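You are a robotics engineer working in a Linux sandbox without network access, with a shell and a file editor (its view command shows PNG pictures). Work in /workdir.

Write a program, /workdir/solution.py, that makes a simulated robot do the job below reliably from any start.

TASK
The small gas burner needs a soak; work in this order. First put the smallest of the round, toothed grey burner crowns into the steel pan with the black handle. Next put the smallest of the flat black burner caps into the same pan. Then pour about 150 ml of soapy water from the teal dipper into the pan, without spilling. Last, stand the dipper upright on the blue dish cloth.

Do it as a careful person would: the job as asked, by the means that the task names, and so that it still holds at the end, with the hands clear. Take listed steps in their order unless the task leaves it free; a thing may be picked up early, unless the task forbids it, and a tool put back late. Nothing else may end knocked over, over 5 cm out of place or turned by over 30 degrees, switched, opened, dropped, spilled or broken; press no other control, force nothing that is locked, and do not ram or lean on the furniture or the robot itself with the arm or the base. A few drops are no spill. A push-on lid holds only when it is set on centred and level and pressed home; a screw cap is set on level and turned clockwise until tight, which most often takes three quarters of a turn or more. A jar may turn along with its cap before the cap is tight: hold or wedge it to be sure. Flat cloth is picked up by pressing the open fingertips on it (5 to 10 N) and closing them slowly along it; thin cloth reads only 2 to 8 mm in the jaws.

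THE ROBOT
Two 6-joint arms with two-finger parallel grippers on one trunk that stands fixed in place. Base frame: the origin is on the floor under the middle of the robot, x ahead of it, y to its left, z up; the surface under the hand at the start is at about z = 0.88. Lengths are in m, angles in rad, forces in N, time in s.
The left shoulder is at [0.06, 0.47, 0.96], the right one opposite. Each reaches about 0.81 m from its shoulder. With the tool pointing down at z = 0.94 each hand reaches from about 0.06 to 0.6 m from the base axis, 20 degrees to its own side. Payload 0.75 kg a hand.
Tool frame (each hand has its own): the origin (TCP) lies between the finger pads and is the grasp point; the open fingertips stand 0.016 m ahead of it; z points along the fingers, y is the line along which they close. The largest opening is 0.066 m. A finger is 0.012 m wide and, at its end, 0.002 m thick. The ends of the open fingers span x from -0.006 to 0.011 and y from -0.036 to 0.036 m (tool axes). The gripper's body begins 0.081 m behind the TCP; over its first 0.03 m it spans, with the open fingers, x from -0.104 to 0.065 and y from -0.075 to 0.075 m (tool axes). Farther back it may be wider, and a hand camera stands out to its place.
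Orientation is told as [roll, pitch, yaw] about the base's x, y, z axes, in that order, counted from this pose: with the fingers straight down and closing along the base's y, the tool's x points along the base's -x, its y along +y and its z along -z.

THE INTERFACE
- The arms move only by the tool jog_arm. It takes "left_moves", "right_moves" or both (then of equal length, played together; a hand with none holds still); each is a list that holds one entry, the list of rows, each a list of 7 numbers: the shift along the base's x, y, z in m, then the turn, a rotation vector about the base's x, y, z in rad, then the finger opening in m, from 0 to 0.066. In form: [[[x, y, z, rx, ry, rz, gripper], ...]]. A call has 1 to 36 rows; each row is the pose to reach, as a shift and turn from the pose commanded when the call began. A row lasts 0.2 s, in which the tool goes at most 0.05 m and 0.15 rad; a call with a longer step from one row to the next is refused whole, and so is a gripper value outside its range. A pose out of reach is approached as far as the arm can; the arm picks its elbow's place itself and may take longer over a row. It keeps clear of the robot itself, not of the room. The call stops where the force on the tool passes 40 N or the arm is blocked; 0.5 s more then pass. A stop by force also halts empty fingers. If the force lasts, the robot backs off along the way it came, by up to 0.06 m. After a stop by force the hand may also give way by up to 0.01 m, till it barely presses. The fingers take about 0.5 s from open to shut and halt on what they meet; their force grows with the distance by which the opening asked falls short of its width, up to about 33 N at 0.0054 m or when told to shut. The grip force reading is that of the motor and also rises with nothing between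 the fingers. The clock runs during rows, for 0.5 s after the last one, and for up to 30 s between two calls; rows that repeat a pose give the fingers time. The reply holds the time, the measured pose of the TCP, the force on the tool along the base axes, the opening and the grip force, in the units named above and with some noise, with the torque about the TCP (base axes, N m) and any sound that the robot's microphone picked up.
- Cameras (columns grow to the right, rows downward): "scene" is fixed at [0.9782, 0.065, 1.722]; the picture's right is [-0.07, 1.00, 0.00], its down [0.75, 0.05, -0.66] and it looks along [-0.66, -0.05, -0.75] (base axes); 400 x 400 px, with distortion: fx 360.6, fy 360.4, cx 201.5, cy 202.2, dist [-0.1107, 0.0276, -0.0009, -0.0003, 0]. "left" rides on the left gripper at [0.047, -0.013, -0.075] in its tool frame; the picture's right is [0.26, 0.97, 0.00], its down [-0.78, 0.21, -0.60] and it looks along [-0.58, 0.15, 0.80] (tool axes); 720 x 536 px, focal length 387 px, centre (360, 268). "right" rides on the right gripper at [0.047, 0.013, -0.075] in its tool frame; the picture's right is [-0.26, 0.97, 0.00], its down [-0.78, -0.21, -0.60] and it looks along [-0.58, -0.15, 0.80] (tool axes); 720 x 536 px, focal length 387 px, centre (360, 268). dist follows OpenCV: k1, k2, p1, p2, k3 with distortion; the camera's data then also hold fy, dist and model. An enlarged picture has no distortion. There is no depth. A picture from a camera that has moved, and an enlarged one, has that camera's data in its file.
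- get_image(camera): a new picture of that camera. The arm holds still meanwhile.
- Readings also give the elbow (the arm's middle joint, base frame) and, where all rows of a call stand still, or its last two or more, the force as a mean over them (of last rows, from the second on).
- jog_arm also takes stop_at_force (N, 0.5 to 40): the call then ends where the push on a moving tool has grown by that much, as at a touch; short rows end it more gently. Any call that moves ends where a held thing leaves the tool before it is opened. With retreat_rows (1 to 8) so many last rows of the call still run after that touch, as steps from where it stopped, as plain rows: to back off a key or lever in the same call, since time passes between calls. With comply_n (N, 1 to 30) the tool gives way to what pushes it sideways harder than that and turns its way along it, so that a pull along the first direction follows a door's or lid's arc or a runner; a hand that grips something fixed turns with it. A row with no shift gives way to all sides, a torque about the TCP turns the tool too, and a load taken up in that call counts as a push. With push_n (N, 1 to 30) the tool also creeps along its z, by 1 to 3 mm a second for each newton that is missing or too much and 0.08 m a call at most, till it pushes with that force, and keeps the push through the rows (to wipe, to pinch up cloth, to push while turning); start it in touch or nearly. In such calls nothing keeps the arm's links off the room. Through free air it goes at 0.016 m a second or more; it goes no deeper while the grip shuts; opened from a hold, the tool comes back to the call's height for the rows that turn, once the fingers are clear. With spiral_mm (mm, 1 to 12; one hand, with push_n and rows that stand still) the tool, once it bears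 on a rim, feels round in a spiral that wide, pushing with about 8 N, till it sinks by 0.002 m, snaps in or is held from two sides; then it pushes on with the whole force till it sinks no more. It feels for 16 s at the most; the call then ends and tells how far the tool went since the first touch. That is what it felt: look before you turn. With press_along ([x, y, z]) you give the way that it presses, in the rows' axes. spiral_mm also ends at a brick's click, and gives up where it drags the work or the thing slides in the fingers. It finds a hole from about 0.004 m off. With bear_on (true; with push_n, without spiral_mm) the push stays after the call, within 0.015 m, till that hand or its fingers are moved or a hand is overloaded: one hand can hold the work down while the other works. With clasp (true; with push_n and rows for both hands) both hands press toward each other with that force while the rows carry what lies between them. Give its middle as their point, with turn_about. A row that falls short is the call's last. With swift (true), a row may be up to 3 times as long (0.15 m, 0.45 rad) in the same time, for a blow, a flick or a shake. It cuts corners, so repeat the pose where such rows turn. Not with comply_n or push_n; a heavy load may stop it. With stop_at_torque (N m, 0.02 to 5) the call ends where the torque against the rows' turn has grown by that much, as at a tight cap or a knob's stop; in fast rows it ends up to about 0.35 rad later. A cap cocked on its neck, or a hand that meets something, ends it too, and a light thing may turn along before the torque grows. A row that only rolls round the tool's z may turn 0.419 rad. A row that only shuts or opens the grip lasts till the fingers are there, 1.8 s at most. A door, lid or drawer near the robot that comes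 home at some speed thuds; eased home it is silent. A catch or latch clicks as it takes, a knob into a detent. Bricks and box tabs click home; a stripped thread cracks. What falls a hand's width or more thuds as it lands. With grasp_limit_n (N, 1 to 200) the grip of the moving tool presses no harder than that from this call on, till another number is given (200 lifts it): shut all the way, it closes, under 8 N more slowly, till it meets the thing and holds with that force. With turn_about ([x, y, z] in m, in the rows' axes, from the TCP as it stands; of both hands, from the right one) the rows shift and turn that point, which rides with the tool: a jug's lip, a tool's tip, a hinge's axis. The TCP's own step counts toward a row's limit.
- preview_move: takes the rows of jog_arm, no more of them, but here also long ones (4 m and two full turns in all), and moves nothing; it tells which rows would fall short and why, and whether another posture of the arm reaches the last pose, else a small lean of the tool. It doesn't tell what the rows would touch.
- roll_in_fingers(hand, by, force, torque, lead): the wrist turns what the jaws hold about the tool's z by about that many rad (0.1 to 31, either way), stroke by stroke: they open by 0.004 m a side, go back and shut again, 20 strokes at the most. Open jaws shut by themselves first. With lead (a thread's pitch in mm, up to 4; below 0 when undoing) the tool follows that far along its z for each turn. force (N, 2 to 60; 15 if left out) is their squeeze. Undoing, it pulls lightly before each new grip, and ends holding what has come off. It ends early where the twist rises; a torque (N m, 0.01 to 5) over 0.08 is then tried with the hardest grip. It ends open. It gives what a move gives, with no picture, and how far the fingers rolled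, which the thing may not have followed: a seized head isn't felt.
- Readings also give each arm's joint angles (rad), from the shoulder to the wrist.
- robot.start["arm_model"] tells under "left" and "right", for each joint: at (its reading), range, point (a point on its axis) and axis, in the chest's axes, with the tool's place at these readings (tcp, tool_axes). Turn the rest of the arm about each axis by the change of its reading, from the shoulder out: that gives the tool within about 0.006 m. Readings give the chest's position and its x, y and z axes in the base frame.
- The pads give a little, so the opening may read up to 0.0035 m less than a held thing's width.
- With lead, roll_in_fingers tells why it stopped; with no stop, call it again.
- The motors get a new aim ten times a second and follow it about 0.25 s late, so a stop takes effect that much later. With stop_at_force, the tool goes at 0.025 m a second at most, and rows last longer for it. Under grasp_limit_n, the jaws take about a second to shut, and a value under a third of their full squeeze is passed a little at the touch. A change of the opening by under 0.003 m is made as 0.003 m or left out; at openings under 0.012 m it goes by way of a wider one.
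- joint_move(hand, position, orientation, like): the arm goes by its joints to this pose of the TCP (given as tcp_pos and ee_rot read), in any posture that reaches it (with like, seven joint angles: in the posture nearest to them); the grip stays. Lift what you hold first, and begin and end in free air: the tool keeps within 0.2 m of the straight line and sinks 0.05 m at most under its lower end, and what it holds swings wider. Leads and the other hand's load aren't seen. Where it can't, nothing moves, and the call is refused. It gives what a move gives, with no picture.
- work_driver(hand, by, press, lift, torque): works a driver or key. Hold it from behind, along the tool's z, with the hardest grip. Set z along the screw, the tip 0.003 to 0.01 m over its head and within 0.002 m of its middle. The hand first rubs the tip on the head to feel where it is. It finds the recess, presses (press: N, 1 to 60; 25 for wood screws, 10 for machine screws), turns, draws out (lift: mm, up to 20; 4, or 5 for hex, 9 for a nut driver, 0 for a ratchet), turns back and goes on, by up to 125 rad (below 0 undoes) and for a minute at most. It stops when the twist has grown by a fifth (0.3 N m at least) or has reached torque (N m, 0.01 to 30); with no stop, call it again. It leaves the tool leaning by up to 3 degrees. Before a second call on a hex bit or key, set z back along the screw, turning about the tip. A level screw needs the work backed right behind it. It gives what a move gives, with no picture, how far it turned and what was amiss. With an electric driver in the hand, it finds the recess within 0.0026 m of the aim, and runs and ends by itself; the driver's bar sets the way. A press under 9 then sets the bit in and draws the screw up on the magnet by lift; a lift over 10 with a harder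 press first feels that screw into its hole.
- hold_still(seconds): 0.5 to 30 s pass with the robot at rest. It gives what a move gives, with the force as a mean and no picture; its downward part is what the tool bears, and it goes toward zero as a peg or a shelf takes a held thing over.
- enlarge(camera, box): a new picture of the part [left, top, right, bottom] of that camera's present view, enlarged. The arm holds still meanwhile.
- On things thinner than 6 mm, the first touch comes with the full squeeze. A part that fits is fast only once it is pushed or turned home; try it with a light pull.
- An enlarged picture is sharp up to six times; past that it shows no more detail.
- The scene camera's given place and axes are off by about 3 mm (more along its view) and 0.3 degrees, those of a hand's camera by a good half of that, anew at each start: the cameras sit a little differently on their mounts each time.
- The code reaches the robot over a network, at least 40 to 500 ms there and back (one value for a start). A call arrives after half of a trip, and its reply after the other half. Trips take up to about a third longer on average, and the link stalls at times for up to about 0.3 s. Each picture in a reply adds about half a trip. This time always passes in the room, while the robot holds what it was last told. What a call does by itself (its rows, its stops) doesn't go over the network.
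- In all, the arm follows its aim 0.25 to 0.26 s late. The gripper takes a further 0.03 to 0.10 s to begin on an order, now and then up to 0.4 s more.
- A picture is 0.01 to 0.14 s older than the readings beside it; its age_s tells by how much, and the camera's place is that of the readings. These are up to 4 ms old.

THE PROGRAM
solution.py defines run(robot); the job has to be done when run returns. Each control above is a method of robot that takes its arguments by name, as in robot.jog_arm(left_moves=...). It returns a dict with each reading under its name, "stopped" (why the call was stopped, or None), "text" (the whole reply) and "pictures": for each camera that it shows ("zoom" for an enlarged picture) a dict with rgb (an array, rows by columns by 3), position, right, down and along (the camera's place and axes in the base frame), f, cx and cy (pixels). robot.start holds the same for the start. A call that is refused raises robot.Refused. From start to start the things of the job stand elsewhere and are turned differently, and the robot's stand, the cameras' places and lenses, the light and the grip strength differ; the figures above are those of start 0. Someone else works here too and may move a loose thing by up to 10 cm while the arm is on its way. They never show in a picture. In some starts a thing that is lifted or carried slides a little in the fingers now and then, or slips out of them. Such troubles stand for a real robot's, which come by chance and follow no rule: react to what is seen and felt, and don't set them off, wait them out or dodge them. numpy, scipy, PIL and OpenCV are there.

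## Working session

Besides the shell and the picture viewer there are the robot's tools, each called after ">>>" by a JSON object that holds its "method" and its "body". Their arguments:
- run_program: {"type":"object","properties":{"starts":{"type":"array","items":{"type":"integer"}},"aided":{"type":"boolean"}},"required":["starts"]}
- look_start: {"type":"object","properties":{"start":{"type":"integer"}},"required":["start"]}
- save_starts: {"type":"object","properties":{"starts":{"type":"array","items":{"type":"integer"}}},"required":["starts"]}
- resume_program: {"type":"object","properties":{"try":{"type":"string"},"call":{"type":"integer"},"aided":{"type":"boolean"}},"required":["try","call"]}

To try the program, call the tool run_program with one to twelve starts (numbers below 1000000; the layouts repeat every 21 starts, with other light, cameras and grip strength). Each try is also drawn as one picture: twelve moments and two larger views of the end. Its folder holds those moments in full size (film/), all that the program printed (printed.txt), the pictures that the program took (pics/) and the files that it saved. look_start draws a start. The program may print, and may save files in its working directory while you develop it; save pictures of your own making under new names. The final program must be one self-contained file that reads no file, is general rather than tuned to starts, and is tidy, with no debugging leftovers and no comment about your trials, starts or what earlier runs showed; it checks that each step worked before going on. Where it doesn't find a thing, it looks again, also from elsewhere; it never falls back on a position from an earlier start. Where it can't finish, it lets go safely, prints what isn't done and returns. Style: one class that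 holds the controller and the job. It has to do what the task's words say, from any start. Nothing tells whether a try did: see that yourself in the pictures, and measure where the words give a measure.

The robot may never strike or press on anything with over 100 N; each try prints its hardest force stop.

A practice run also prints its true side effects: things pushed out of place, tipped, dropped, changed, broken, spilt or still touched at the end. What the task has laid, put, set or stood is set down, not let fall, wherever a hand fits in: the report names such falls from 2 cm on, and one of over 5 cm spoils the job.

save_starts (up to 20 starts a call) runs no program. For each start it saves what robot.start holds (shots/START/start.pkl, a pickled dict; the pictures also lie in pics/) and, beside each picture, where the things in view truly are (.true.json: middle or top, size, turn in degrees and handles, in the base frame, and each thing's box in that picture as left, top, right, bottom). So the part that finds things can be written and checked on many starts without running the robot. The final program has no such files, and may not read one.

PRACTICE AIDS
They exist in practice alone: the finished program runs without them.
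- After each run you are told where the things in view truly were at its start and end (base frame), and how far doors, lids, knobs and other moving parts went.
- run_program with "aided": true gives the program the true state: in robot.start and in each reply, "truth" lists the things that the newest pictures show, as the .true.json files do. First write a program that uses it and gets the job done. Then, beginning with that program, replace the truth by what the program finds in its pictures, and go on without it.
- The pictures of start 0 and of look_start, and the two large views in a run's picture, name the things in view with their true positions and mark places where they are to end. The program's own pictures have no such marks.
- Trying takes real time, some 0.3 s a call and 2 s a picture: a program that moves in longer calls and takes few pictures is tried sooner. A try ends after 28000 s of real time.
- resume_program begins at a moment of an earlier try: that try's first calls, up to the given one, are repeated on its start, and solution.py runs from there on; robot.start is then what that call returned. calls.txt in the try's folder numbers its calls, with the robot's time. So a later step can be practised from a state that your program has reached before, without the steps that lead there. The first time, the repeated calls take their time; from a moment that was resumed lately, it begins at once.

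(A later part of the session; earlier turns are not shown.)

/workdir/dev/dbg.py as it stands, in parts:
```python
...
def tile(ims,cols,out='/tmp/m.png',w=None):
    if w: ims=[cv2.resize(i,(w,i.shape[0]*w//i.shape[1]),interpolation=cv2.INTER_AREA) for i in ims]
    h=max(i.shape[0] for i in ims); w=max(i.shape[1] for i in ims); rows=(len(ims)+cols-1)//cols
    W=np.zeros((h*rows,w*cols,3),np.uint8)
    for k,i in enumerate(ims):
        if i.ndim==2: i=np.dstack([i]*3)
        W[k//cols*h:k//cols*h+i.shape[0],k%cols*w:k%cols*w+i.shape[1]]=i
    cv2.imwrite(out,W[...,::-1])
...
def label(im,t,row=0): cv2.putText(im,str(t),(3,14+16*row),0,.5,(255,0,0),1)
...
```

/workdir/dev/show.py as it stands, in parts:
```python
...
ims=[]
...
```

>>> {"method": "run_program", "body": {"starts": [160,161,162,163,164,165,166,167,168,169,170,171]}}

```text
start 160: the program ran to its end; ended at 334 s after 158 calls; force stops 0; side effects: cap small was dropped, not set down; small burner cap was let fall 6 cm into its place; picture: runs/037_start160/film.png
truly, at the start (base frame, m): small burner crown middle [0.356, -0.269, 0.89], turned -80.0 degrees; milk pan middle [0.515, -0.063, 0.929], turned 0.0 degrees; small burner cap middle [0.464, -0.287, 0.882], turned -53.0 degrees; water dipper middle [0.351, 0.2, 0.925], turned 22.0 degrees; dish cloth middle [0.628, 0.113, 0.881], its own corners [[0.521, 0.21, 0.881], [0.529, 0.013, 0.881], [0.728, 0.02, 0.881], [0.72, 0.217, 0.881]], 100% lying open; washing up bowl middle [0.685, 0.505, 0.955], turned 0.0 degrees
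truly, at the end (base frame, m): small burner crown middle [0.449, -0.062, 0.897], turned 141.0 degrees; milk pan middle [0.516, -0.064, 0.929], turned 1.0 degrees; water dipper middle [0.578, 0.153, 0.926], turned 149.0 degrees; dish cloth middle [0.628, 0.113, 0.881], its own corners [[0.522, 0.21, 0.881], [0.529, 0.013, 0.881], [0.728, 0.02, 0.881], [0.72, 0.217, 0.881]], 100% lying open; wok burner ring middle [0.615, -0.528, 0.883], turned -90.0 degrees
truly, parts that move: top drawer slides from 0 (shut) to 475 (open) mm: 0 at the start, 0 to 0 on the way, 0 at the end
Trying again: the cap slipped out of the hand.
Done; about 151 ml were poured.

start 161: the program ran to its end; ended at 323 s after 115 calls; force stops 0; side effects: none; picture: runs/037_start161/film.png
truly, at the start (base frame, m): small burner crown middle [0.266, -0.103, 0.89], turned 168.0 degrees; milk pan middle [0.515, -0.064, 0.929], turned 0.0 degrees; small burner cap middle [0.414, -0.257, 0.882], turned -132.0 degrees; water dipper middle [0.346, 0.332, 0.925], turned 77.0 degrees; dish cloth middle [0.628, 0.113, 0.881], its own corners [[0.521, 0.209, 0.881], [0.529, 0.013, 0.881], [0.728, 0.02, 0.881], [0.72, 0.217, 0.881]], 100% lying open
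truly, at the end (base frame, m): small burner crown middle [0.266, -0.103, 0.89], turned 168.0 degrees; milk pan middle [0.515, -0.064, 0.929], turned 0.0 degrees; small burner cap middle [0.414, -0.257, 0.882], turned -132.0 degrees; water dipper middle [0.346, 0.332, 0.925], turned 77.0 degrees; dish cloth middle [0.628, 0.113, 0.881], its own corners [[0.521, 0.209, 0.881], [0.529, 0.013, 0.881], [0.728, 0.02, 0.881], [0.72, 0.217, 0.881]], 100% lying open; wok burner ring middle [0.615, -0.528, 0.883], turned -90.0 degrees; top drawer middle [0.467, 0.375, 0.756], slid to 0.0 (shut 0.0, open 0.475)
truly, parts that move: top drawer slides from 0 (shut) to 475 (open) mm: 0 at the start, 0 to 0 on the way, 0 at the end
Trying again: the crown is not where it was.
Trying again: the crown is not where it was.
Trying again: the crown is not where it was.
Trying again: the crown is not where it was.
Trying again: the crown is not where it was.
Trying again: the crown is not where it was.
Trying again: the crown is not where it was.
Trying again: the crown is not where it was.
Trying again: the crown is not where it was.
Gave up, as the crown is not where it was; 0 ml were poured. Not done: put the crown into the pan, put the cap into the pan, pour the water, stand the dipper on the cloth.

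start 162: the program ran to its end; ended at 341 s after 169 calls; force stops 0; side effects: none; picture: runs/037_start162/film.png
truly, at the start (base frame, m): small burner crown middle [0.31, -0.102, 0.89], turned -139.0 degrees; milk pan middle [0.515, 0.037, 0.929], turned 0.0 degrees; small burner cap middle [0.396, -0.192, 0.882], turned 18.0 degrees; water dipper middle [0.361, 0.264, 0.925], turned 174.0 degrees; dish cloth middle [0.628, 0.213, 0.881], its own corners [[0.521, 0.31, 0.881], [0.529, 0.113, 0.881], [0.728, 0.12, 0.881], [0.72, 0.317, 0.881]], 100% lying open; wok burner ring middle [0.615, -0.428, 0.883], turned -90.0 degrees
truly, at the end (base frame, m): milk pan middle [0.517, 0.036, 0.929], turned 4.0 degrees; water dipper middle [0.576, 0.252, 0.926], turned 150.0 degrees; dish cloth middle [0.628, 0.213, 0.881], its own corners [[0.521, 0.309, 0.881], [0.529, 0.113, 0.881], [0.728, 0.12, 0.881], [0.72, 0.317, 0.881]], 100% lying open; wok burner ring middle [0.615, -0.428, 0.883], turned -90.0 degrees
truly, parts that move: top drawer slides from 0 (shut) to 475 (open) mm: 0 at the start, 0 to 0 on the way, 0 at the end
Done; about 146 ml were poured.

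start 163: the program ran to its end; ended at 349 s after 177 calls; force stops 0; side effects: none; picture: runs/037_start163/film.png
truly, at the start (base frame, m): small burner crown middle [0.453, -0.209, 0.89], turned -130.0 degrees; milk pan middle [0.362, 0.016, 0.929], turned 170.0 degrees; small burner cap middle [0.369, -0.238, 0.882], turned -103.0 degrees; water dipper middle [0.352, 0.355, 0.925], turned 74.0 degrees; dish cloth middle [0.628, 0.163, 0.881], its own corners [[0.521, 0.259, 0.881], [0.529, 0.063, 0.881], [0.728, 0.07, 0.881], [0.72, 0.267, 0.881]], 100% lying open
truly, at the end (base frame, m): milk pan middle [0.365, 0.015, 0.929], turned 170.0 degrees; water dipper middle [0.573, 0.2, 0.926], turned 151.0 degrees; dish cloth middle [0.628, 0.163, 0.881], its own corners [[0.521, 0.259, 0.881], [0.529, 0.063, 0.881], [0.728, 0.07, 0.881], [0.72, 0.267, 0.881]], 100% lying open; wok burner ring middle [0.615, -0.478, 0.883], turned -90.0 degrees
truly, parts that move: top drawer slides from 0 (shut) to 475 (open) mm: 0 at the start, 0 to 0 on the way, 0 at the end
Done; about 138 ml were poured.

start 164: the program ran to its end; ended at 526 s after 244 calls; force stops 0; side effects: milk pan was pushed out of place; picture: runs/037_start164/film.png
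truly, at the start (base frame, m): small burner crown middle [0.388, -0.215, 0.89], turned -24.0 degrees; milk pan middle [0.515, -0.063, 0.929], turned 0.0 degrees; small burner cap middle [0.373, -0.299, 0.882], turned -135.0 degrees; water dipper middle [0.365, 0.203, 0.925], turned -68.0 degrees; dish cloth middle [0.628, 0.113, 0.881], its own corners [[0.521, 0.21, 0.881], [0.529, 0.013, 0.881], [0.728, 0.02, 0.881], [0.72, 0.217, 0.881]], 100% lying open; washing up bowl middle [0.685, 0.505, 0.955], turned 0.0 degrees
truly, at the end (base frame, m): small burner crown middle [0.492, -0.106, 0.902], turned -42.0 degrees; milk pan middle [0.551, -0.058, 0.928], turned 41.0 degrees; water dipper middle [0.587, 0.162, 0.926], turned 141.0 degrees; dish cloth middle [0.628, 0.112, 0.881], its own corners [[0.523, 0.209, 0.881], [0.529, 0.012, 0.881], [0.727, 0.019, 0.881], [0.72, 0.215, 0.881]], 100% lying open; wok burner ring middle [0.615, -0.528, 0.883], turned -90.0 degrees
truly, parts that move: top drawer slides from 0 (shut) to 475 (open) mm: 0 at the start, 0 to 0 on the way, 0 at the end
Trying again: the crown slipped out of the hand.
Trying again: the cap slipped out of the hand.
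Trying again: the pan is not where it was.
Done; about 149 ml were poured.

start 165: the program ran to its end; ended at 360 s after 159 calls; force stops 0; side effects: none; picture: runs/037_start165/film.png
truly, at the start (base frame, m): small burner crown middle [0.363, -0.237, 0.89], turned 178.0 degrees; milk pan middle [0.515, -0.014, 0.929], turned 0.0 degrees; small burner cap middle [0.439, -0.207, 0.882], turned 169.0 degrees; water dipper middle [0.335, 0.309, 0.925], turned 54.0 degrees; dish cloth middle [0.628, 0.163, 0.881], its own corners [[0.521, 0.259, 0.881], [0.529, 0.063, 0.881], [0.728, 0.07, 0.881], [0.72, 0.267, 0.881]], 100% lying open
truly, at the end (base frame, m): milk pan middle [0.515, -0.014, 0.929], turned 0.0 degrees; water dipper middle [0.576, 0.201, 0.926], turned 150.0 degrees; dish cloth middle [0.628, 0.163, 0.881], its own corners [[0.522, 0.259, 0.881], [0.53, 0.063, 0.881], [0.728, 0.07, 0.881], [0.72, 0.267, 0.881]], 100% lying open; wok burner ring middle [0.615, -0.478, 0.883], turned -90.0 degrees
truly, parts that move: top drawer slides from 0 (shut) to 475 (open) mm: 0 at the start, 0 to 0 on the way, 0 at the end
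Done; about 141 ml were poured.

start 166: the program ran to its end; ended at 412 s after 177 calls; force stops 0; side effects: none; picture: runs/037_start166/film.png
truly, at the start (base frame, m): small burner crown middle [0.375, -0.166, 0.89], turned -5.0 degrees; milk pan middle [0.515, -0.013, 0.929], turned 0.0 degrees; small burner cap middle [0.491, -0.159, 0.882], turned 55.0 degrees; water dipper middle [0.341, 0.243, 0.925], turned -105.0 degrees; dish cloth middle [0.628, 0.163, 0.881], its own corners [[0.521, 0.26, 0.881], [0.529, 0.063, 0.881], [0.728, 0.07, 0.881], [0.72, 0.267, 0.881]], 100% lying open; wok burner ring middle [0.615, -0.478, 0.883], turned -90.0 degrees
truly, at the end (base frame, m): small burner crown middle [0.436, -0.006, 0.897], turned -87.0 degrees; milk pan middle [0.512, -0.015, 0.929], turned 0.0 degrees; water dipper middle [0.573, 0.199, 0.926], turned 153.0 degrees; dish cloth middle [0.628, 0.163, 0.881], its own corners [[0.521, 0.259, 0.881], [0.53, 0.062, 0.881], [0.728, 0.07, 0.881], [0.72, 0.267, 0.881]], 100% lying open; wok burner ring middle [0.615, -0.478, 0.883], turned -90.0 degrees
truly, parts that move: top drawer slides from 0 (shut) to 475 (open) mm: 0 at the start, 0 to 0 on the way, 0 at the end
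Done; about 151 ml were poured.

start 167: the program ran to its end; ended at 275 s after 128 calls; force stops 0; side effects: dipper is still touched; picture: runs/037_start167/film.png
truly, at the start (base frame, m): small burner crown middle [0.426, -0.32, 0.89], turned 122.0 degrees; milk pan middle [0.482, -0.081, 0.929], turned 3.0 degrees; small burner cap middle [0.403, -0.22, 0.882], turned -134.0 degrees; water dipper middle [0.427, 0.167, 0.925], turned -93.0 degrees; dish cloth middle [0.628, 0.113, 0.881], its own corners [[0.521, 0.209, 0.881], [0.529, 0.013, 0.881], [0.728, 0.02, 0.881], [0.72, 0.217, 0.881]], 100% lying open; washing up bowl middle [0.685, 0.505, 0.955], turned 0.0 degrees
truly, at the end (base frame, m): small burner crown middle [0.408, -0.082, 0.897], turned -36.0 degrees; milk pan middle [0.482, -0.081, 0.929], turned 3.0 degrees; small burner cap middle [0.436, -0.071, 0.897], turned 127.0 degrees; water dipper middle [0.413, 0.172, 0.939], turned -94.0 degrees; dish cloth middle [0.628, 0.113, 0.881], its own corners [[0.521, 0.209, 0.881], [0.529, 0.013, 0.881], [0.728, 0.02, 0.881], [0.72, 0.217, 0.881]], 100% lying open; dish brush middle [0.68, 0.275, 0.9], turned -4.0 degrees; wok burner ring middle [0.615, -0.528, 0.883], turned -90.0 degrees; washing up bowl middle [0.685, 0.505, 0.955], turned 0.0 degrees
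Trying again: the crown is not where it was.
Trying again: there is no way to carry the dipper.
Trying again: there is no way to carry the dipper.
Trying again: there is no way to carry the dipper.
Trying again: there is no way to carry the dipper.
Trying again: there is no way to carry the dipper.
Trying again: there is no way to carry the dipper.
Trying again: there is no way to carry the dipper.
Trying again: there is no way to carry the dipper.
Trying again: there is no way to carry the dipper.
Trying again: there is no way to carry the dipper.
Trying again: there is no way to carry the dipper.
Trying again: there is no way to carry the dipper.
Trying again: there is no way to carry the dipper.
Trying again: there is no way to carry the dipper.
Trying again: there is no way to carry the dipper.
Trying again: there is no way to carry the dipper.
Trying again: there is no way to carry the dipper.
Trying again: there is no way to carry the dipper.
Gave up, as there is no way to carry the dipper; 0 ml were poured. Not done: pour the water, stand the dipper on the cloth.

start 168: the program ran to its end; ended at 341 s after 174 calls; force stops 0; side effects: none; picture: runs/037_start168/film.png
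truly, at the start (base frame, m): small burner crown middle [0.314, -0.317, 0.89], turned 63.0 degrees; milk pan middle [0.342, -0.009, 0.929], turned -171.0 degrees; small burner cap middle [0.344, -0.175, 0.882], turned -70.0 degrees; water dipper middle [0.38, 0.265, 0.925], turned 96.0 degrees; dish cloth middle [0.628, 0.113, 0.881], its own corners [[0.521, 0.21, 0.881], [0.529, 0.013, 0.881], [0.728, 0.02, 0.881], [0.72, 0.217, 0.881]], 100% lying open; washing up bowl middle [0.685, 0.505, 0.955], turned 0.0 degrees
truly, at the end (base frame, m): small burner crown middle [0.42, -0.002, 0.897], turned -107.0 degrees; milk pan middle [0.342, -0.009, 0.929], turned -171.0 degrees; water dipper middle [0.576, 0.149, 0.926], turned 150.0 degrees; dish cloth middle [0.628, 0.113, 0.881], its own corners [[0.521, 0.209, 0.881], [0.529, 0.013, 0.881], [0.728, 0.02, 0.881], [0.72, 0.217, 0.881]], 100% lying open; wok burner ring middle [0.615, -0.528, 0.883], turned -90.0 degrees
truly, parts that move: top drawer slides from 0 (shut) to 475 (open) mm: 0 at the start, 0 to 0 on the way, 0 at the end
Done; about 150 ml were poured.

start 169: the program ran to its end; ended at 431 s after 207 calls; force stops 0; side effects: none; picture: runs/037_start169/film.png
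truly, at the start (base frame, m): small burner crown middle [0.343, -0.26, 0.89], turned -119.0 degrees; milk pan middle [0.515, -0.064, 0.929], turned 0.0 degrees; small burner cap middle [0.465, -0.196, 0.882], turned 151.0 degrees; water dipper middle [0.33, 0.219, 0.925], turned -104.0 degrees; dish cloth middle [0.628, 0.113, 0.881], its own corners [[0.521, 0.209, 0.881], [0.529, 0.013, 0.881], [0.728, 0.02, 0.881], [0.72, 0.217, 0.881]], 100% lying open
truly, at the end (base frame, m): small burner crown middle [0.442, -0.069, 0.897], turned 124.0 degrees; milk pan middle [0.517, -0.066, 0.929], turned 1.0 degrees; water dipper middle [0.575, 0.151, 0.926], turned 151.0 degrees; dish cloth middle [0.628, 0.113, 0.881], its own corners [[0.521, 0.209, 0.881], [0.529, 0.013, 0.881], [0.728, 0.02, 0.881], [0.72, 0.217, 0.881]], 100% lying open; wok burner ring middle [0.615, -0.528, 0.883], turned -90.0 degrees
truly, parts that move: top drawer slides from 0 (shut) to 475 (open) mm: 0 at the start, 0 to 0 on the way, 0 at the end
Trying again: the dipper slid in the hand.
Done; about 148 ml were poured.

start 170: the program ran to its end; ended at 310 s after 155 calls; force stops 0; side effects: none; picture: runs/037_start170/film.png
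truly, at the start (base frame, m): small burner crown middle [0.28, -0.223, 0.89], turned -93.0 degrees; milk pan middle [0.515, -0.064, 0.929], turned 0.0 degrees; small burner cap middle [0.443, -0.236, 0.882], turned 179.0 degrees; water dipper middle [0.322, 0.261, 0.925], turned 97.0 degrees; dish cloth middle [0.628, 0.113, 0.881], its own corners [[0.521, 0.209, 0.881], [0.529, 0.013, 0.881], [0.728, 0.02, 0.881], [0.72, 0.217, 0.881]], 100% lying open
truly, at the end (base frame, m): small burner crown middle [0.442, -0.057, 0.897], turned 111.0 degrees; milk pan middle [0.515, -0.064, 0.929], turned 0.0 degrees; water dipper middle [0.576, 0.152, 0.926], turned 150.0 degrees; dish cloth middle [0.628, 0.113, 0.881], its own corners [[0.521, 0.209, 0.881], [0.529, 0.013, 0.881], [0.728, 0.02, 0.881], [0.72, 0.217, 0.881]], 100% lying open; wok burner ring middle [0.615, -0.528, 0.883], turned -90.0 degrees
truly, parts that move: top drawer slides from 0 (shut) to 475 (open) mm: 0 at the start, 0 to 0 on the way, 0 at the end
Done; about 136 ml were poured.

start 171: the program ran to its end; ended at 549 s after 242 calls; force stops 0; side effects: none; picture: runs/037_start171/film.png
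truly, at the start (base frame, m): small burner crown middle [0.26, -0.129, 0.89], turned -133.0 degrees; milk pan middle [0.515, -0.063, 0.929], turned 0.0 degrees; small burner cap middle [0.392, -0.267, 0.882], turned -164.0 degrees; water dipper middle [0.322, 0.182, 0.925], turned -98.0 degrees; dish cloth middle [0.628, 0.113, 0.881], its own corners [[0.521, 0.21, 0.881], [0.529, 0.013, 0.881], [0.728, 0.02, 0.881], [0.72, 0.217, 0.881]], 100% lying open; washing up bowl middle [0.685, 0.505, 0.955], turned 0.0 degrees
truly, at the end (base frame, m): milk pan middle [0.515, -0.063, 0.929], turned 0.0 degrees; water dipper middle [0.575, 0.156, 0.926], turned 148.0 degrees; dish cloth middle [0.628, 0.113, 0.881], its own corners [[0.521, 0.209, 0.881], [0.529, 0.013, 0.881], [0.728, 0.02, 0.881], [0.72, 0.217, 0.881]], 100% lying open; wok burner ring middle [0.615, -0.528, 0.883], turned -90.0 degrees
truly, parts that move: top drawer slides from 0 (shut) to 475 (open) mm: 0 at the start, 0 to 0 on the way, 0 at the end
Trying again: the crown is not where it was.
Trying again: the crown is not where it was.
Trying again: the cap slipped out of the hand.
Trying again: the cap slipped out of the hand.
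Done; about 139 ml were poured.
```

View /workdir/runs/037_start164/film.png

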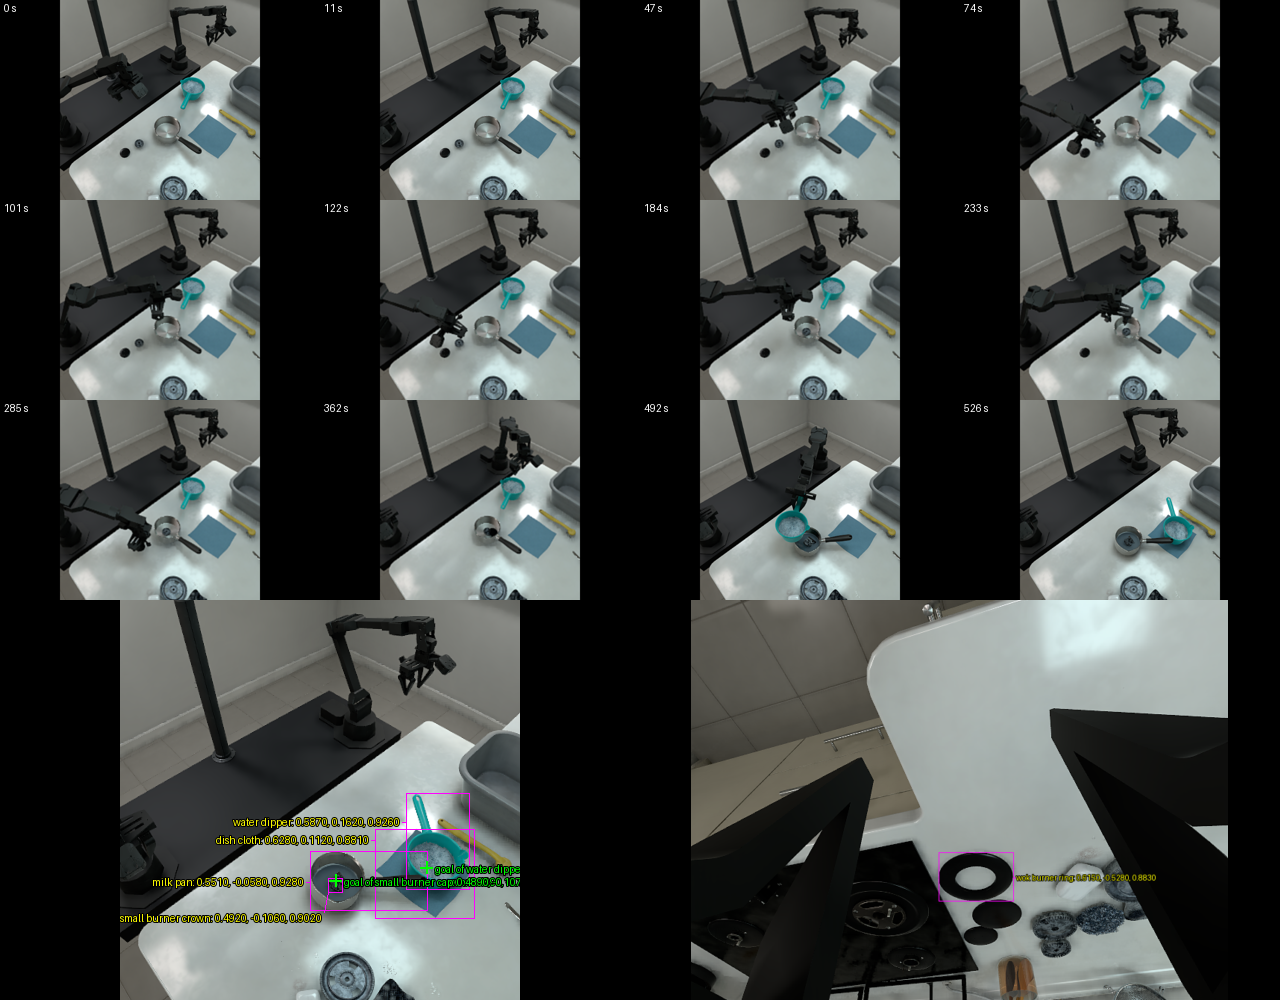

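```bash
cd /workdir; cat dev/main.py dev/harness.py > solution.py; ls runs/037_start161/pics | head -80 | tr '\n' ' '; cat dev/raw.py; cat dev/crop.py; cat dev/show.py | head -60
```

```text
000_left.json 000_left.png 000_right.json 000_right.png 000_scene.json 000_scene.png 007_scene.json 007_scene.png 008_zoom.json 008_zoom.png 009_zoom.json 009_zoom.png 010_zoom.json 010_zoom.png 011_zoom.json 011_zoom.png 012_scene.json 012_scene.png 013_zoom.json 013_zoom.png 014_scene.json 014_scene.png 015_zoom.json 015_zoom.png 016_scene.json 016_scene.png 017_zoom.json 017_zoom.png 018_zoom.json 018_zoom.png 020_right.json 020_right.png 023_right.json 023_right.png 028_right.json 028_right.png 031_right.json 031_right.png 033_zoom.json 033_zoom.png 034_zoom.json 034_zoom.png 040_right.json 040_right.png 046_zoom.json 046_zoom.png 047_zoom.json 047_zoom.png 053_right.json 053_right.png 059_zoom.json 059_zoom.png 060_zoom.json 060_zoom.png 066_right.json 066_right.png 072_zoom.json 072_zoom.png 073_zoom.json 073_zoom.png 078_right.json 078_right.png 083_zoom.json 083_zoom.png 084_zoom.json 084_zoom.png 090_right.json 090_right.png 095_zoom.json 095_zoom.png 096_zoom.json 096_zoom.png 101_right.json 101_right.png 106_zoom.json 106_zoom.png 107_zoom.json 107_zoom.png 112_right.json 112_right.png from off import *
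import sys
ims=[]
for a in sys.argv[1:]:
    r,ns=a.split(':'); L=pickle.load(open(f'/workdir/runs/{r}/log.pkl','rb'))
    for n in map(int,ns.split(',')):
        im=unpack(list(L[n][2]['pictures'].values())[0])['rgb'].copy(); im=cv2.resize(im,(450,450*im.shape[0]//im.shape[1]),interpolation=cv2.INTER_AREA); label(im,f'{r[-8:]}:{n} t{L[n][2].get("time_s",0):.0f}'); ims.append(im)
tile(ims,min(4,len(ims)))
# crop.py run:pic ... : the pan in hand pictures, enlarged, with the best part fit
from off import *
import sys
ims=[]
for a in sys.argv[1:]:
    r,n=a.split(':'); n=int(n); L=pickle.load(open(f'/workdir/runs/{r}/log.pkl','rb')); F=pickle.load(open(f'/workdir/runs/{r}/fits.pkl','rb'))
    p=unpack(list(L[n][2]['pictures'].values())[0]); v=view_of(p); fs=[f for f in F if f[0]==n and f[1]!='end']; f=max(fs,key=lambda f:f[5]); v.frame=f[2]
    c=project(v,origin(f[4])).astype(int); h=90
    im=cv2.copyMakeBorder(p['rgb'],h,h,h,h,0)[c[1]:c[1]+2*h,c[0]:c[0]+2*h]; im=cv2.resize(im,None,fx=3,fy=3,interpolation=cv2.INTER_CUBIC)
    im=np.uint8(255*(im/255)**.6)
    dots(im,outline(v,f[4],KINDS[f[1]].parts)[1][::2]-c+h,(255,0,0),3); label(im,f'{r[-8:]}:{n} {f[1]} {f[5]:.2f}'); ims.append(im)
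tile(ims,min(3,len(ims)))
# show.py run pic... : pictures with the fits drawn in
from off import *
import sys
r=sys.argv[1]; L=pickle.load(open(f'/workdir/runs/{r}/log.pkl','rb')); F=pickle.load(open(f'/workdir/runs/{r}/fits.pkl','rb'))
ims=[]
for n in map(int,sys.argv[2:]):
    p=unpack(list(L[n][2]['pictures'].values())[0]); v=view_of(p); im=p['rgb'].copy(); row=1; label(im,n)
    for f in F:
        if f[0]==n and f[1]!='end':
            v.frame=f[2]; dots(im,outline(v,f[4],KINDS[f[1]].parts)[1],[(255,0,0),(0,255,0),(255,255,0),(255,0,255)][(row-1)%4]); label(im,f'{f[1]} {f[5]:.2f}',row); row+=1
    ims.append(im)
tile(ims,min(3,len(ims)),w=600)
```

>>> {"method": "run_program", "body": {"starts": [160,161,164,167,171]}}

```text
start 160: the program ran to its end; ended at 349 s after 170 calls; force stops 0; side effects: none; picture: runs/038_start160/film.png
truly, at the start (base frame, m): small burner crown middle [0.356, -0.269, 0.89], turned -80.0 degrees; milk pan middle [0.515, -0.063, 0.929], turned 0.0 degrees; small burner cap middle [0.464, -0.287, 0.882], turned -53.0 degrees; water dipper middle [0.351, 0.2, 0.925], turned 22.0 degrees; dish cloth middle [0.628, 0.113, 0.881], its own corners [[0.521, 0.21, 0.881], [0.529, 0.013, 0.881], [0.728, 0.02, 0.881], [0.72, 0.217, 0.881]], 100% lying open; washing up bowl middle [0.685, 0.505, 0.955], turned 0.0 degrees
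truly, at the end (base frame, m): small burner crown middle [0.443, -0.061, 0.897], turned 145.0 degrees; milk pan middle [0.516, -0.064, 0.929], turned 1.0 degrees; small burner cap middle [0.458, -0.031, 0.896], turned -144.0 degrees; water dipper middle [0.578, 0.153, 0.926], turned 150.0 degrees; dish cloth middle [0.628, 0.113, 0.881], its own corners [[0.522, 0.21, 0.881], [0.529, 0.013, 0.881], [0.728, 0.02, 0.881], [0.72, 0.217, 0.881]], 100% lying open; wok burner ring middle [0.615, -0.528, 0.883], turned -90.0 degrees
truly, parts that move: top drawer slides from 0 (shut) to 475 (open) mm: 0 at the start, 0 to 0 on the way, 0 at the end
Trying again: the cap is not where it was.
Done; about 156 ml were poured.

start 161: the program ran to its end; ended at 325 s after 119 calls; force stops 0; side effects: none; picture: runs/038_start161/film.png
truly, at the start (base frame, m): small burner crown middle [0.266, -0.103, 0.89], turned 168.0 degrees; milk pan middle [0.515, -0.064, 0.929], turned 0.0 degrees; small burner cap middle [0.414, -0.257, 0.882], turned -132.0 degrees; water dipper middle [0.346, 0.332, 0.925], turned 77.0 degrees; dish cloth middle [0.628, 0.113, 0.881], its own corners [[0.521, 0.209, 0.881], [0.529, 0.013, 0.881], [0.728, 0.02, 0.881], [0.72, 0.217, 0.881]], 100% lying open
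truly, at the end (base frame, m): small burner crown middle [0.266, -0.103, 0.89], turned 168.0 degrees; milk pan middle [0.515, -0.064, 0.929], turned 0.0 degrees; small burner cap middle [0.414, -0.257, 0.882], turned -132.0 degrees; water dipper middle [0.346, 0.332, 0.925], turned 77.0 degrees; dish cloth middle [0.628, 0.113, 0.881], its own corners [[0.521, 0.209, 0.881], [0.529, 0.013, 0.881], [0.728, 0.02, 0.881], [0.72, 0.217, 0.881]], 100% lying open; wok burner ring middle [0.615, -0.528, 0.883], turned -90.0 degrees; top drawer middle [0.467, 0.375, 0.756], slid to 0.0 (shut 0.0, open 0.475)
truly, parts that move: top drawer slides from 0 (shut) to 475 (open) mm: 0 at the start, 0 to 0 on the way, 0 at the end
Trying again: the crown is not where it was.
Trying again: the crown is not where it was.
Trying again: the crown is not where it was.
Trying again: the crown is not where it was.
Trying again: the crown is not where it was.
Trying again: the crown is not where it was.
Trying again: the crown is not where it was.
Trying again: the crown is not where it was.
Trying again: the crown is not where it was.
Gave up, as the crown is not where it was; 0 ml were poured. Not done: put the crown into the pan, put the cap into the pan, pour the water, stand the dipper on the cloth.

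start 164: the program ran to its end; ended at 398 s after 192 calls; force stops 0; side effects: none; picture: runs/038_start164/film.png
truly, at the start (base frame, m): small burner crown middle [0.388, -0.215, 0.89], turned -24.0 degrees; milk pan middle [0.515, -0.063, 0.929], turned 0.0 degrees; small burner cap middle [0.373, -0.299, 0.882], turned -135.0 degrees; water dipper middle [0.365, 0.203, 0.925], turned -68.0 degrees; dish cloth middle [0.628, 0.113, 0.881], its own corners [[0.521, 0.21, 0.881], [0.529, 0.013, 0.881], [0.728, 0.02, 0.881], [0.72, 0.217, 0.881]], 100% lying open; washing up bowl middle [0.685, 0.505, 0.955], turned 0.0 degrees
truly, at the end (base frame, m): small burner crown middle [0.445, -0.061, 0.897], turned -96.0 degrees; milk pan middle [0.515, -0.063, 0.929], turned 0.0 degrees; small burner cap middle [0.455, -0.028, 0.896], turned 77.0 degrees; water dipper middle [0.576, 0.149, 0.926], turned 153.0 degrees; dish cloth middle [0.629, 0.112, 0.881], its own corners [[0.523, 0.209, 0.881], [0.53, 0.013, 0.881], [0.728, 0.019, 0.881], [0.721, 0.216, 0.881]], 100% lying open; top drawer middle [0.467, 0.375, 0.756], slid to 0.0 (shut 0.0, open 0.475); wok burner ring middle [0.615, -0.528, 0.883], turned -90.0 degrees
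truly, parts that move: top drawer slides from 0 (shut) to 475 (open) mm: 0 at the start, 0 to 0 on the way, 0 at the end; second drawer slides from 0 (shut) to 475 (open) mm: 0 at the start, 0 to 0 on the way, 0 at the end
Trying again: the dipper slid in the hand.
Done; about 151 ml were poured.

start 167: the program ran to its end; ended at 343 s after 164 calls; force stops 0; side effects: none; picture: runs/038_start167/film.png
truly, at the start (base frame, m): small burner crown middle [0.426, -0.32, 0.89], turned 122.0 degrees; milk pan middle [0.482, -0.081, 0.929], turned 3.0 degrees; small burner cap middle [0.403, -0.22, 0.882], turned -134.0 degrees; water dipper middle [0.427, 0.167, 0.925], turned -93.0 degrees; dish cloth middle [0.628, 0.113, 0.881], its own corners [[0.521, 0.209, 0.881], [0.529, 0.013, 0.881], [0.728, 0.02, 0.881], [0.72, 0.217, 0.881]], 100% lying open; washing up bowl middle [0.685, 0.505, 0.955], turned 0.0 degrees
truly, at the end (base frame, m): small burner crown middle [0.405, -0.083, 0.897], turned -38.0 degrees; milk pan middle [0.481, -0.081, 0.929], turned 3.0 degrees; small burner cap middle [0.433, -0.059, 0.896], turned 141.0 degrees; water dipper middle [0.574, 0.15, 0.926], turned 151.0 degrees; dish cloth middle [0.628, 0.113, 0.881], its own corners [[0.523, 0.21, 0.881], [0.529, 0.013, 0.881], [0.728, 0.019, 0.881], [0.72, 0.216, 0.881]], 100% lying open; wok burner ring middle [0.615, -0.528, 0.883], turned -90.0 degrees
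Done; about 147 ml were poured.

start 171: the program ran to its end; ended at 464 s after 217 calls; force stops 0; side effects: none; picture: runs/038_start171/film.png
truly, at the start (base frame, m): small burner crown middle [0.26, -0.129, 0.89], turned -133.0 degrees; milk pan middle [0.515, -0.063, 0.929], turned 0.0 degrees; small burner cap middle [0.392, -0.267, 0.882], turned -164.0 degrees; water dipper middle [0.322, 0.182, 0.925], turned -98.0 degrees; dish cloth middle [0.628, 0.113, 0.881], its own corners [[0.521, 0.21, 0.881], [0.529, 0.013, 0.881], [0.728, 0.02, 0.881], [0.72, 0.217, 0.881]], 100% lying open; washing up bowl middle [0.685, 0.505, 0.955], turned 0.0 degrees
truly, at the end (base frame, m): small burner crown middle [0.442, -0.059, 0.897], turned -10.0 degrees; milk pan middle [0.515, -0.063, 0.929], turned 0.0 degrees; small burner cap middle [0.459, -0.031, 0.896], turned 67.0 degrees; water dipper middle [0.573, 0.15, 0.926], turned 152.0 degrees; dish cloth middle [0.628, 0.113, 0.881], its own corners [[0.523, 0.209, 0.881], [0.53, 0.013, 0.881], [0.728, 0.019, 0.881], [0.721, 0.216, 0.881]], 100% lying open; wok burner ring middle [0.615, -0.528, 0.883], turned -90.0 degrees
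truly, parts that move: top drawer slides from 0 (shut) to 475 (open) mm: 0 at the start, 0 to 0 on the way, 0 at the end
Trying again: the crown is not where it was.
Trying again: the dipper slid in the hand.
Done; about 149 ml were poured.
```

```bash
cd /workdir/dev; cp main.py ../solution.py; tail -n +150 ../runs/037_start164/calls.txt | tr '\n' ';' | cut -c1-2200; echo; ls ../runs/037_start164/pics | grep png | tail -45 | tr '\n' ' '; echo; cat off.py
```

```text
150 322.9 s jog_arm;151 323.0 s get_image;152 323.4 s get_image;153 328.3 s jog_arm;154 332.9 s jog_arm;155 334.5 s jog_arm;156 334.6 s enlarge;157 334.9 s enlarge;158 338.7 s jog_arm;159 338.8 s get_image;160 344.2 s jog_arm;161 344.3 s get_image;162 349.6 s jog_arm;163 354.6 s jog_arm;164 354.8 s get_image;165 362.3 s jog_arm;166 369.6 s jog_arm;167 371.0 s jog_arm;168 372.4 s jog_arm;169 372.5 s get_image;170 375.3 s jog_arm;171 375.4 s get_image;172 378.1 s jog_arm;173 378.2 s enlarge;174 380.9 s jog_arm;175 382.4 s jog_arm;176 382.5 s enlarge;177 384.7 s jog_arm;178 384.8 s enlarge;179 388.4 s jog_arm;180 388.5 s enlarge;181 390.1 s enlarge;182 396.0 s jog_arm;183 401.6 s jog_arm;184 401.7 s enlarge;185 407.6 s jog_arm;186 413.3 s jog_arm;187 413.4 s enlarge;188 416.3 s jog_arm;189 416.4 s enlarge;190 420.6 s jog_arm;191 420.7 s enlarge;192 424.4 s jog_arm;193 424.6 s enlarge;194 426.5 s enlarge;195 429.4 s jog_arm;196 429.5 s enlarge;197 435.7 s jog_arm;198 435.8 s enlarge;199 438.0 s jog_arm;200 438.1 s enlarge;201 440.0 s enlarge;202 445.3 s jog_arm;203 450.3 s jog_arm;204 450.4 s enlarge;205 452.2 s jog_arm;206 452.3 s enlarge;207 455.1 s hold_still;208 455.3 s enlarge;209 458.8 s jog_arm;210 459.0 s enlarge;211 460.7 s jog_arm;212 460.8 s enlarge;213 466.2 s jog_arm;214 471.2 s jog_arm;215 477.8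 s hold_still;216 477.9 s enlarge;217 480.9 s jog_arm;218 483.5 s hold_still;219 486.9 s jog_arm;220 487.0 s enlarge;221 488.8 s jog_arm;222 488.9 s enlarge;223 491.8 s hold_still;224 491.9 s enlarge;225 492.1 s get_image;226 493.6 s enlarge;227 495.7 s jog_arm;228 495.8 s enlarge;229 500.9 s jog_arm;230 505.8 s jog_arm;231 505.9 s get_image;232 506.1 s enlarge;233 508.4 s jog_arm;234 508.5 s enlarge;235 510.5 s jog_arm;236 512.1 s jog_arm;237 512.2 s enlarge;238 514.1 s jog_arm;239 514.2 s enlarge;240 516.3 s jog_arm;241 520.0 s jog_arm;242 526.0 s jog_arm;243 526.1 s enlarge;244 526.4 s get_image;

179_right.png 180_right.png 183_right.png 184_right.png 188_zoom.png 189_zoom.png 191_left.png 194_left.png 197_left.png 203_left.png 205_left.png 207_zoom.png 211_zoom.png 213_zoom.png 215_zoom.png 216_zoom.png 219_zoom.png 223_zoom.png 225_zoom.png 227_zoom.png 229_zoom.png 230_zoom.png 233_zoom.png 235_zoom.png 237_zoom.png 238_zoom.png 241_zoom.png 244_zoom.png 246_zoom.png 248_zoom.png 250_zoom.png 255_zoom.png 259_zoom.png 261_zoom.png 263_zoom.png 264_scene.png 265_zoom.png 267_zoom.png 270_scene.png 271_zoom.png 273_zoom.png 276_zoom.png 278_zoom.png 282_zoom.png 283_scene.png 
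from dbg import *
import main as M
from main import *
class Fake:
    Refused=KeyError
    def __init__(s,st): s.start=st
    def joint_move(s,**k): raise KeyError
def soak(k):
    st,T=shot(k); s=Soak(Fake(st))
    for n in ('pan','dipper'): s.places[n]=standing(*T[n])
    return s,T
```

```bash
cd /workdir/dev; grep -v 'stops so far' ../runs/038_start161/trace.txt | sed 's/  */ /g' | cut -c1-210 | sed -n 20,75p
```

```text
 . fit cap pic 13 <[ 0.4145 -0.2543 0.88 ] y0 l0.0> share 1.00
 [13-13 t14 c0.1] look_for(cap, [ 0.4155 -0.2545 0.883 ], 0.0265) -> True err [nan nan nan] yaw 0.1
 [12-13 t14 c0.2] find(cap) -> None 
 . fit crown pic 15 <[ 0.4222 -0.2539 0.88 ] y0 l0.0> share 0.48
 [15-15 t14 c0.1] look_for(crown, [ 0.423 -0.251 0.895], 0.023) -> False 
 . fit crown pic 16 <[ 0.2872 -0.0982 0.88 ] y-0 l0.0> share 0.63
 [16-16 t14 c0.1] look_for(crown, [ 0.271 -0.101 0.895], 0.023) -> True err [nan nan nan] yaw -0.0
 [14-16 t14 c0.3] find(crown) -> None 
 [17-17 t20 c0.0] travel(right, <[ 0.3387 -0.3004 1.0691] y-149 l11.5>) -> None miss [-1.3 -0.6 0.1] [-0.1 -0.2 0. ] F [-1.8, -0.9, 4.7] m 0.74
 . fit cap pic 18 <[ 0.4189 -0.2688 0.8733] y0 l3.8> share 1.00
 . fit cap pic 18 <[ 0.4189 -0.2687 0.8732] y0 l3.8> share 1.00
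 [18-18 t20 c0.2] sight(right, cap) -> True err [nan nan nan] yaw -0.3 dq [-0.2 -0.3 -0.3 2.9 -0.6 0.2] T [-0.2 -3.9 0.9] m [ 0. -0.1 -0.1]
 [19-19 t26 c0.0] travel(right, <[ 0.3679 -0.3138 1.0157] y-84 l22.9>) -> None miss [ 0.9 -1.1 0.8] [ 0.1 0. -0.5] F [-0.6, -0.8, 5.7] m 0.95
 . fit cap pic 20 <[ 0.4154 -0.2527 0.88 ] y0 l0.4> share 0.98
 . fit cap pic 20 <[ 0.44 -0.1345 0.88 ] y0 l0.0> share 0.00
 . fit cap pic 20 <[ 0.4154 -0.2527 0.88 ] y-0 l0.5> share 0.98
 [20-20 t26 c0.3] sight(right, cap) -> True err [nan nan nan] yaw 0.3 dq [-0.2 -0.3 -0.2 2.8 -0.6 -0. ] T [-0.4 -4.4 1.2] m [-0. 0.2 -0.2]
 [21-22 t36 c0.0] travel(right, <[ 0.3681 -0.2425 1.0504] y148 l5.7>) -> None miss [ 0.3 0.4 -0.7] [ 0.2 -0.2 -0.2] F [0.8, -0.2, 6.2] m 0.67
 . fit cap pic 23 <[ 0.4154 -0.2552 0.8813] y-0 l1.1> share 1.00
 . fit cap pic 23 <[ 0.4154 -0.2552 0.8814] y0 l1.1> share 1.00
 [23-23 t36 c0.2] sight(right, cap) -> True err [nan nan nan] yaw -0.1 dq [-0.2 -0.2 -0.2 2.9 -1.1 0.1] T [-2.5 -5.5 0.9] m [ 0.2 0. -0.2]
 [24-24 t43 c0.0] travel(right, <[ 0.387 -0.1159 1.0703] y-133 l8.6>) -> None miss [-0.6 0.2 0. ] [0. 0.4 0.3] F [-12.5, -14.9, -9.1] m 0.51
 . fit pan pic 25 <[ 0.4355 -0.0563 0.8804] y-2 l2.4> share 0.66
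 . fit pan pic 25 <[ 0.4354 -0.0565 0.8805] y-2 l2.4> share 0.66
 [25-25 t43 c0.2] sight(right, pan) -> True err [nan nan nan] yaw -2.1 dq [-0.4 -0.2 -0.2 2.8 -1.1 0.1] T [-3. -3.8 1. ] m [ 0.2 -0. -0.2]
[3-25 t43 c2.4] survey() -> None 
 [26-26 t45 c0.0] grip(right, 0.066) -> None gap 0.066 F [-5.5, -6.3, -2.2] z 1.0702
 . fit pan pic 27 <[ 0.4407 -0.0578 0.88 ] y-1 l0.0> share 0.83
 . fit pan pic 27 <[ 0.4407 -0.0578 0.88 ] y-2 l0.0> share 0.80
 [27-27 t45 c0.1] look_for(pan, [ 0.4371 -0.0566 0.8801], 0.02) -> True err [nan nan nan] yaw -1.2
 [27-27 t45 c0.1] find(pan) -> None 
 . fit crown pic 28 <[ 0.2873 -0.0983 0.88 ] y0 l0.0> share 0.60
 . fit crown pic 28 <[ 0.2873 -0.0983 0.88 ] y-0 l0.0> share 0.60
 [28-28 t45 c0.2] look_for(crown, [ 0.2872 -0.0982 0.88 ], 0.02) -> True err [nan nan nan] yaw 0.0
 [28-28 t45 c0.2] find(crown) -> None 
 [29-28 t45 c0.0] plan_pinch(crown) -> <[-0.0017 0.001 0.017 ] y-30 l14.3> 
 [29-30 t54 c0.0] travel(right, <[ 0.2856 -0.0973 1.007 ] y-30 l14.3>) -> None miss [0.4 0.6 2. ] [0.1 0.1 0.1] F [0.5, 0.1, 5.5] m 0.59
 [31-31 t56 c0.0] move(right, <[ 0.2856 -0.0973 1.007 ] y-30 l14.3>, 0.5, 0.003) -> None miss [ 0.5 -0.4 -1.8] [-0. -0. -0.] F [1.0, 4.0, 6.1] m 0.60
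 . fit crown pic 32 <[ 0.2645 -0.1019 0.8812] y0 l0.4> share 0.98
 . fit crown pic 32 <[ 0.211 -0.0791 0.8787] y0 l0.1> share 0.18
 . fit crown pic 32 <[ 0.3735 -0.0817 0.8811] y0 l0.1> share 0.20
 . fit crown pic 32 <[ 0.212 -0.001 0.8806] y-0 l0.1> share 0.13
 . fit crown pic 32 <[ 0.2913 -0.0925 0.8744] y-0 l0.1> share 0.37
 [32-32 t56 c0.5] sight(right, crown) -> True err [nan nan nan] yaw 0.0 dq [-0.4 -0.1 -0.2 2.8 -1.2 0.2] T [-3.7 -4.3 0.9] m [ 0.1 -0. -0.2]
 [26-32 t56] pick(crown) !! the crown is not where it was
[26-32 t56] put_in_pan(crown) !! the crown is not where it was
 [33-34 t68 c0.0] travel(right, <[ 0.26 -0.47 1.13] y180 l0.0>) -> None miss [ 1.4 -0. 0.9] [-0.2 -0.3 0. ] F [10.7, 1.6, 7.1] m 0.26
[33-34 t68 c0.0] draw_back() -> None 
 [35-35 t70 c0.0] grip(right, 0.066) -> None gap 0.066 F [10.7, 0.8, 5.1] z 1.1309
 . fit pan pic 36 <[ 0.4407 -0.0577 0.88 ] y-2 l0.0> share 0.84
 . fit pan pic 36 <[ 0.4407 -0.0577 0.88 ] y-2 l0.0> share 0.83
 [36-36 t70 c0.1] look_for(pan, [ 0.4407 -0.0578 0.88 ], 0.02) -> True err [nan nan nan] yaw -1.6
 [36-36 t70 c0.1] find(pan) -> None 
 . fit crown pic 37 <[ 0.2872 -0.0982 0.88 ] y-0 l0.0> share 0.63
 . fit crown pic 37 <[ 0.2655 -0.1003 0.88 ] y-0 l0.0> share 0.50
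 [37-37 t70 c0.1] look_for(crown, [ 0.264 -0.1017 0.8803], 0.02) -> True err [nan nan nan] yaw -0.0
```

```bash
cd /workdir/dev; python show.py 038_start161 16 37 32; cp /tmp/m.png /tmp/a.png; cat > pics.py <<'E'
# pics.py run n,n,n : saved pictures of a try
from off import *
import sys,glob
r=sys.argv[1]; ims=[]
for n in map(int,sys.argv[2].split(',')):
    f=glob.glob(f'/workdir/runs/{r}/pics/{n:03d}_*.png')[0]; im=cv2.imread(f)[...,::-1]; im=cv2.resize(im,(330,330*im.shape[0]//im.shape[1]),interpolation=cv2.INTER_AREA).copy(); label(im,n); ims.append(im)
tile(ims,min(4,len(ims)))
E
python pics.py 037_start164 188,219,223,225,227,229,233,235,237,238,241,244; cp /tmp/m.png /tmp/b.png
```

```text
(no output)
```

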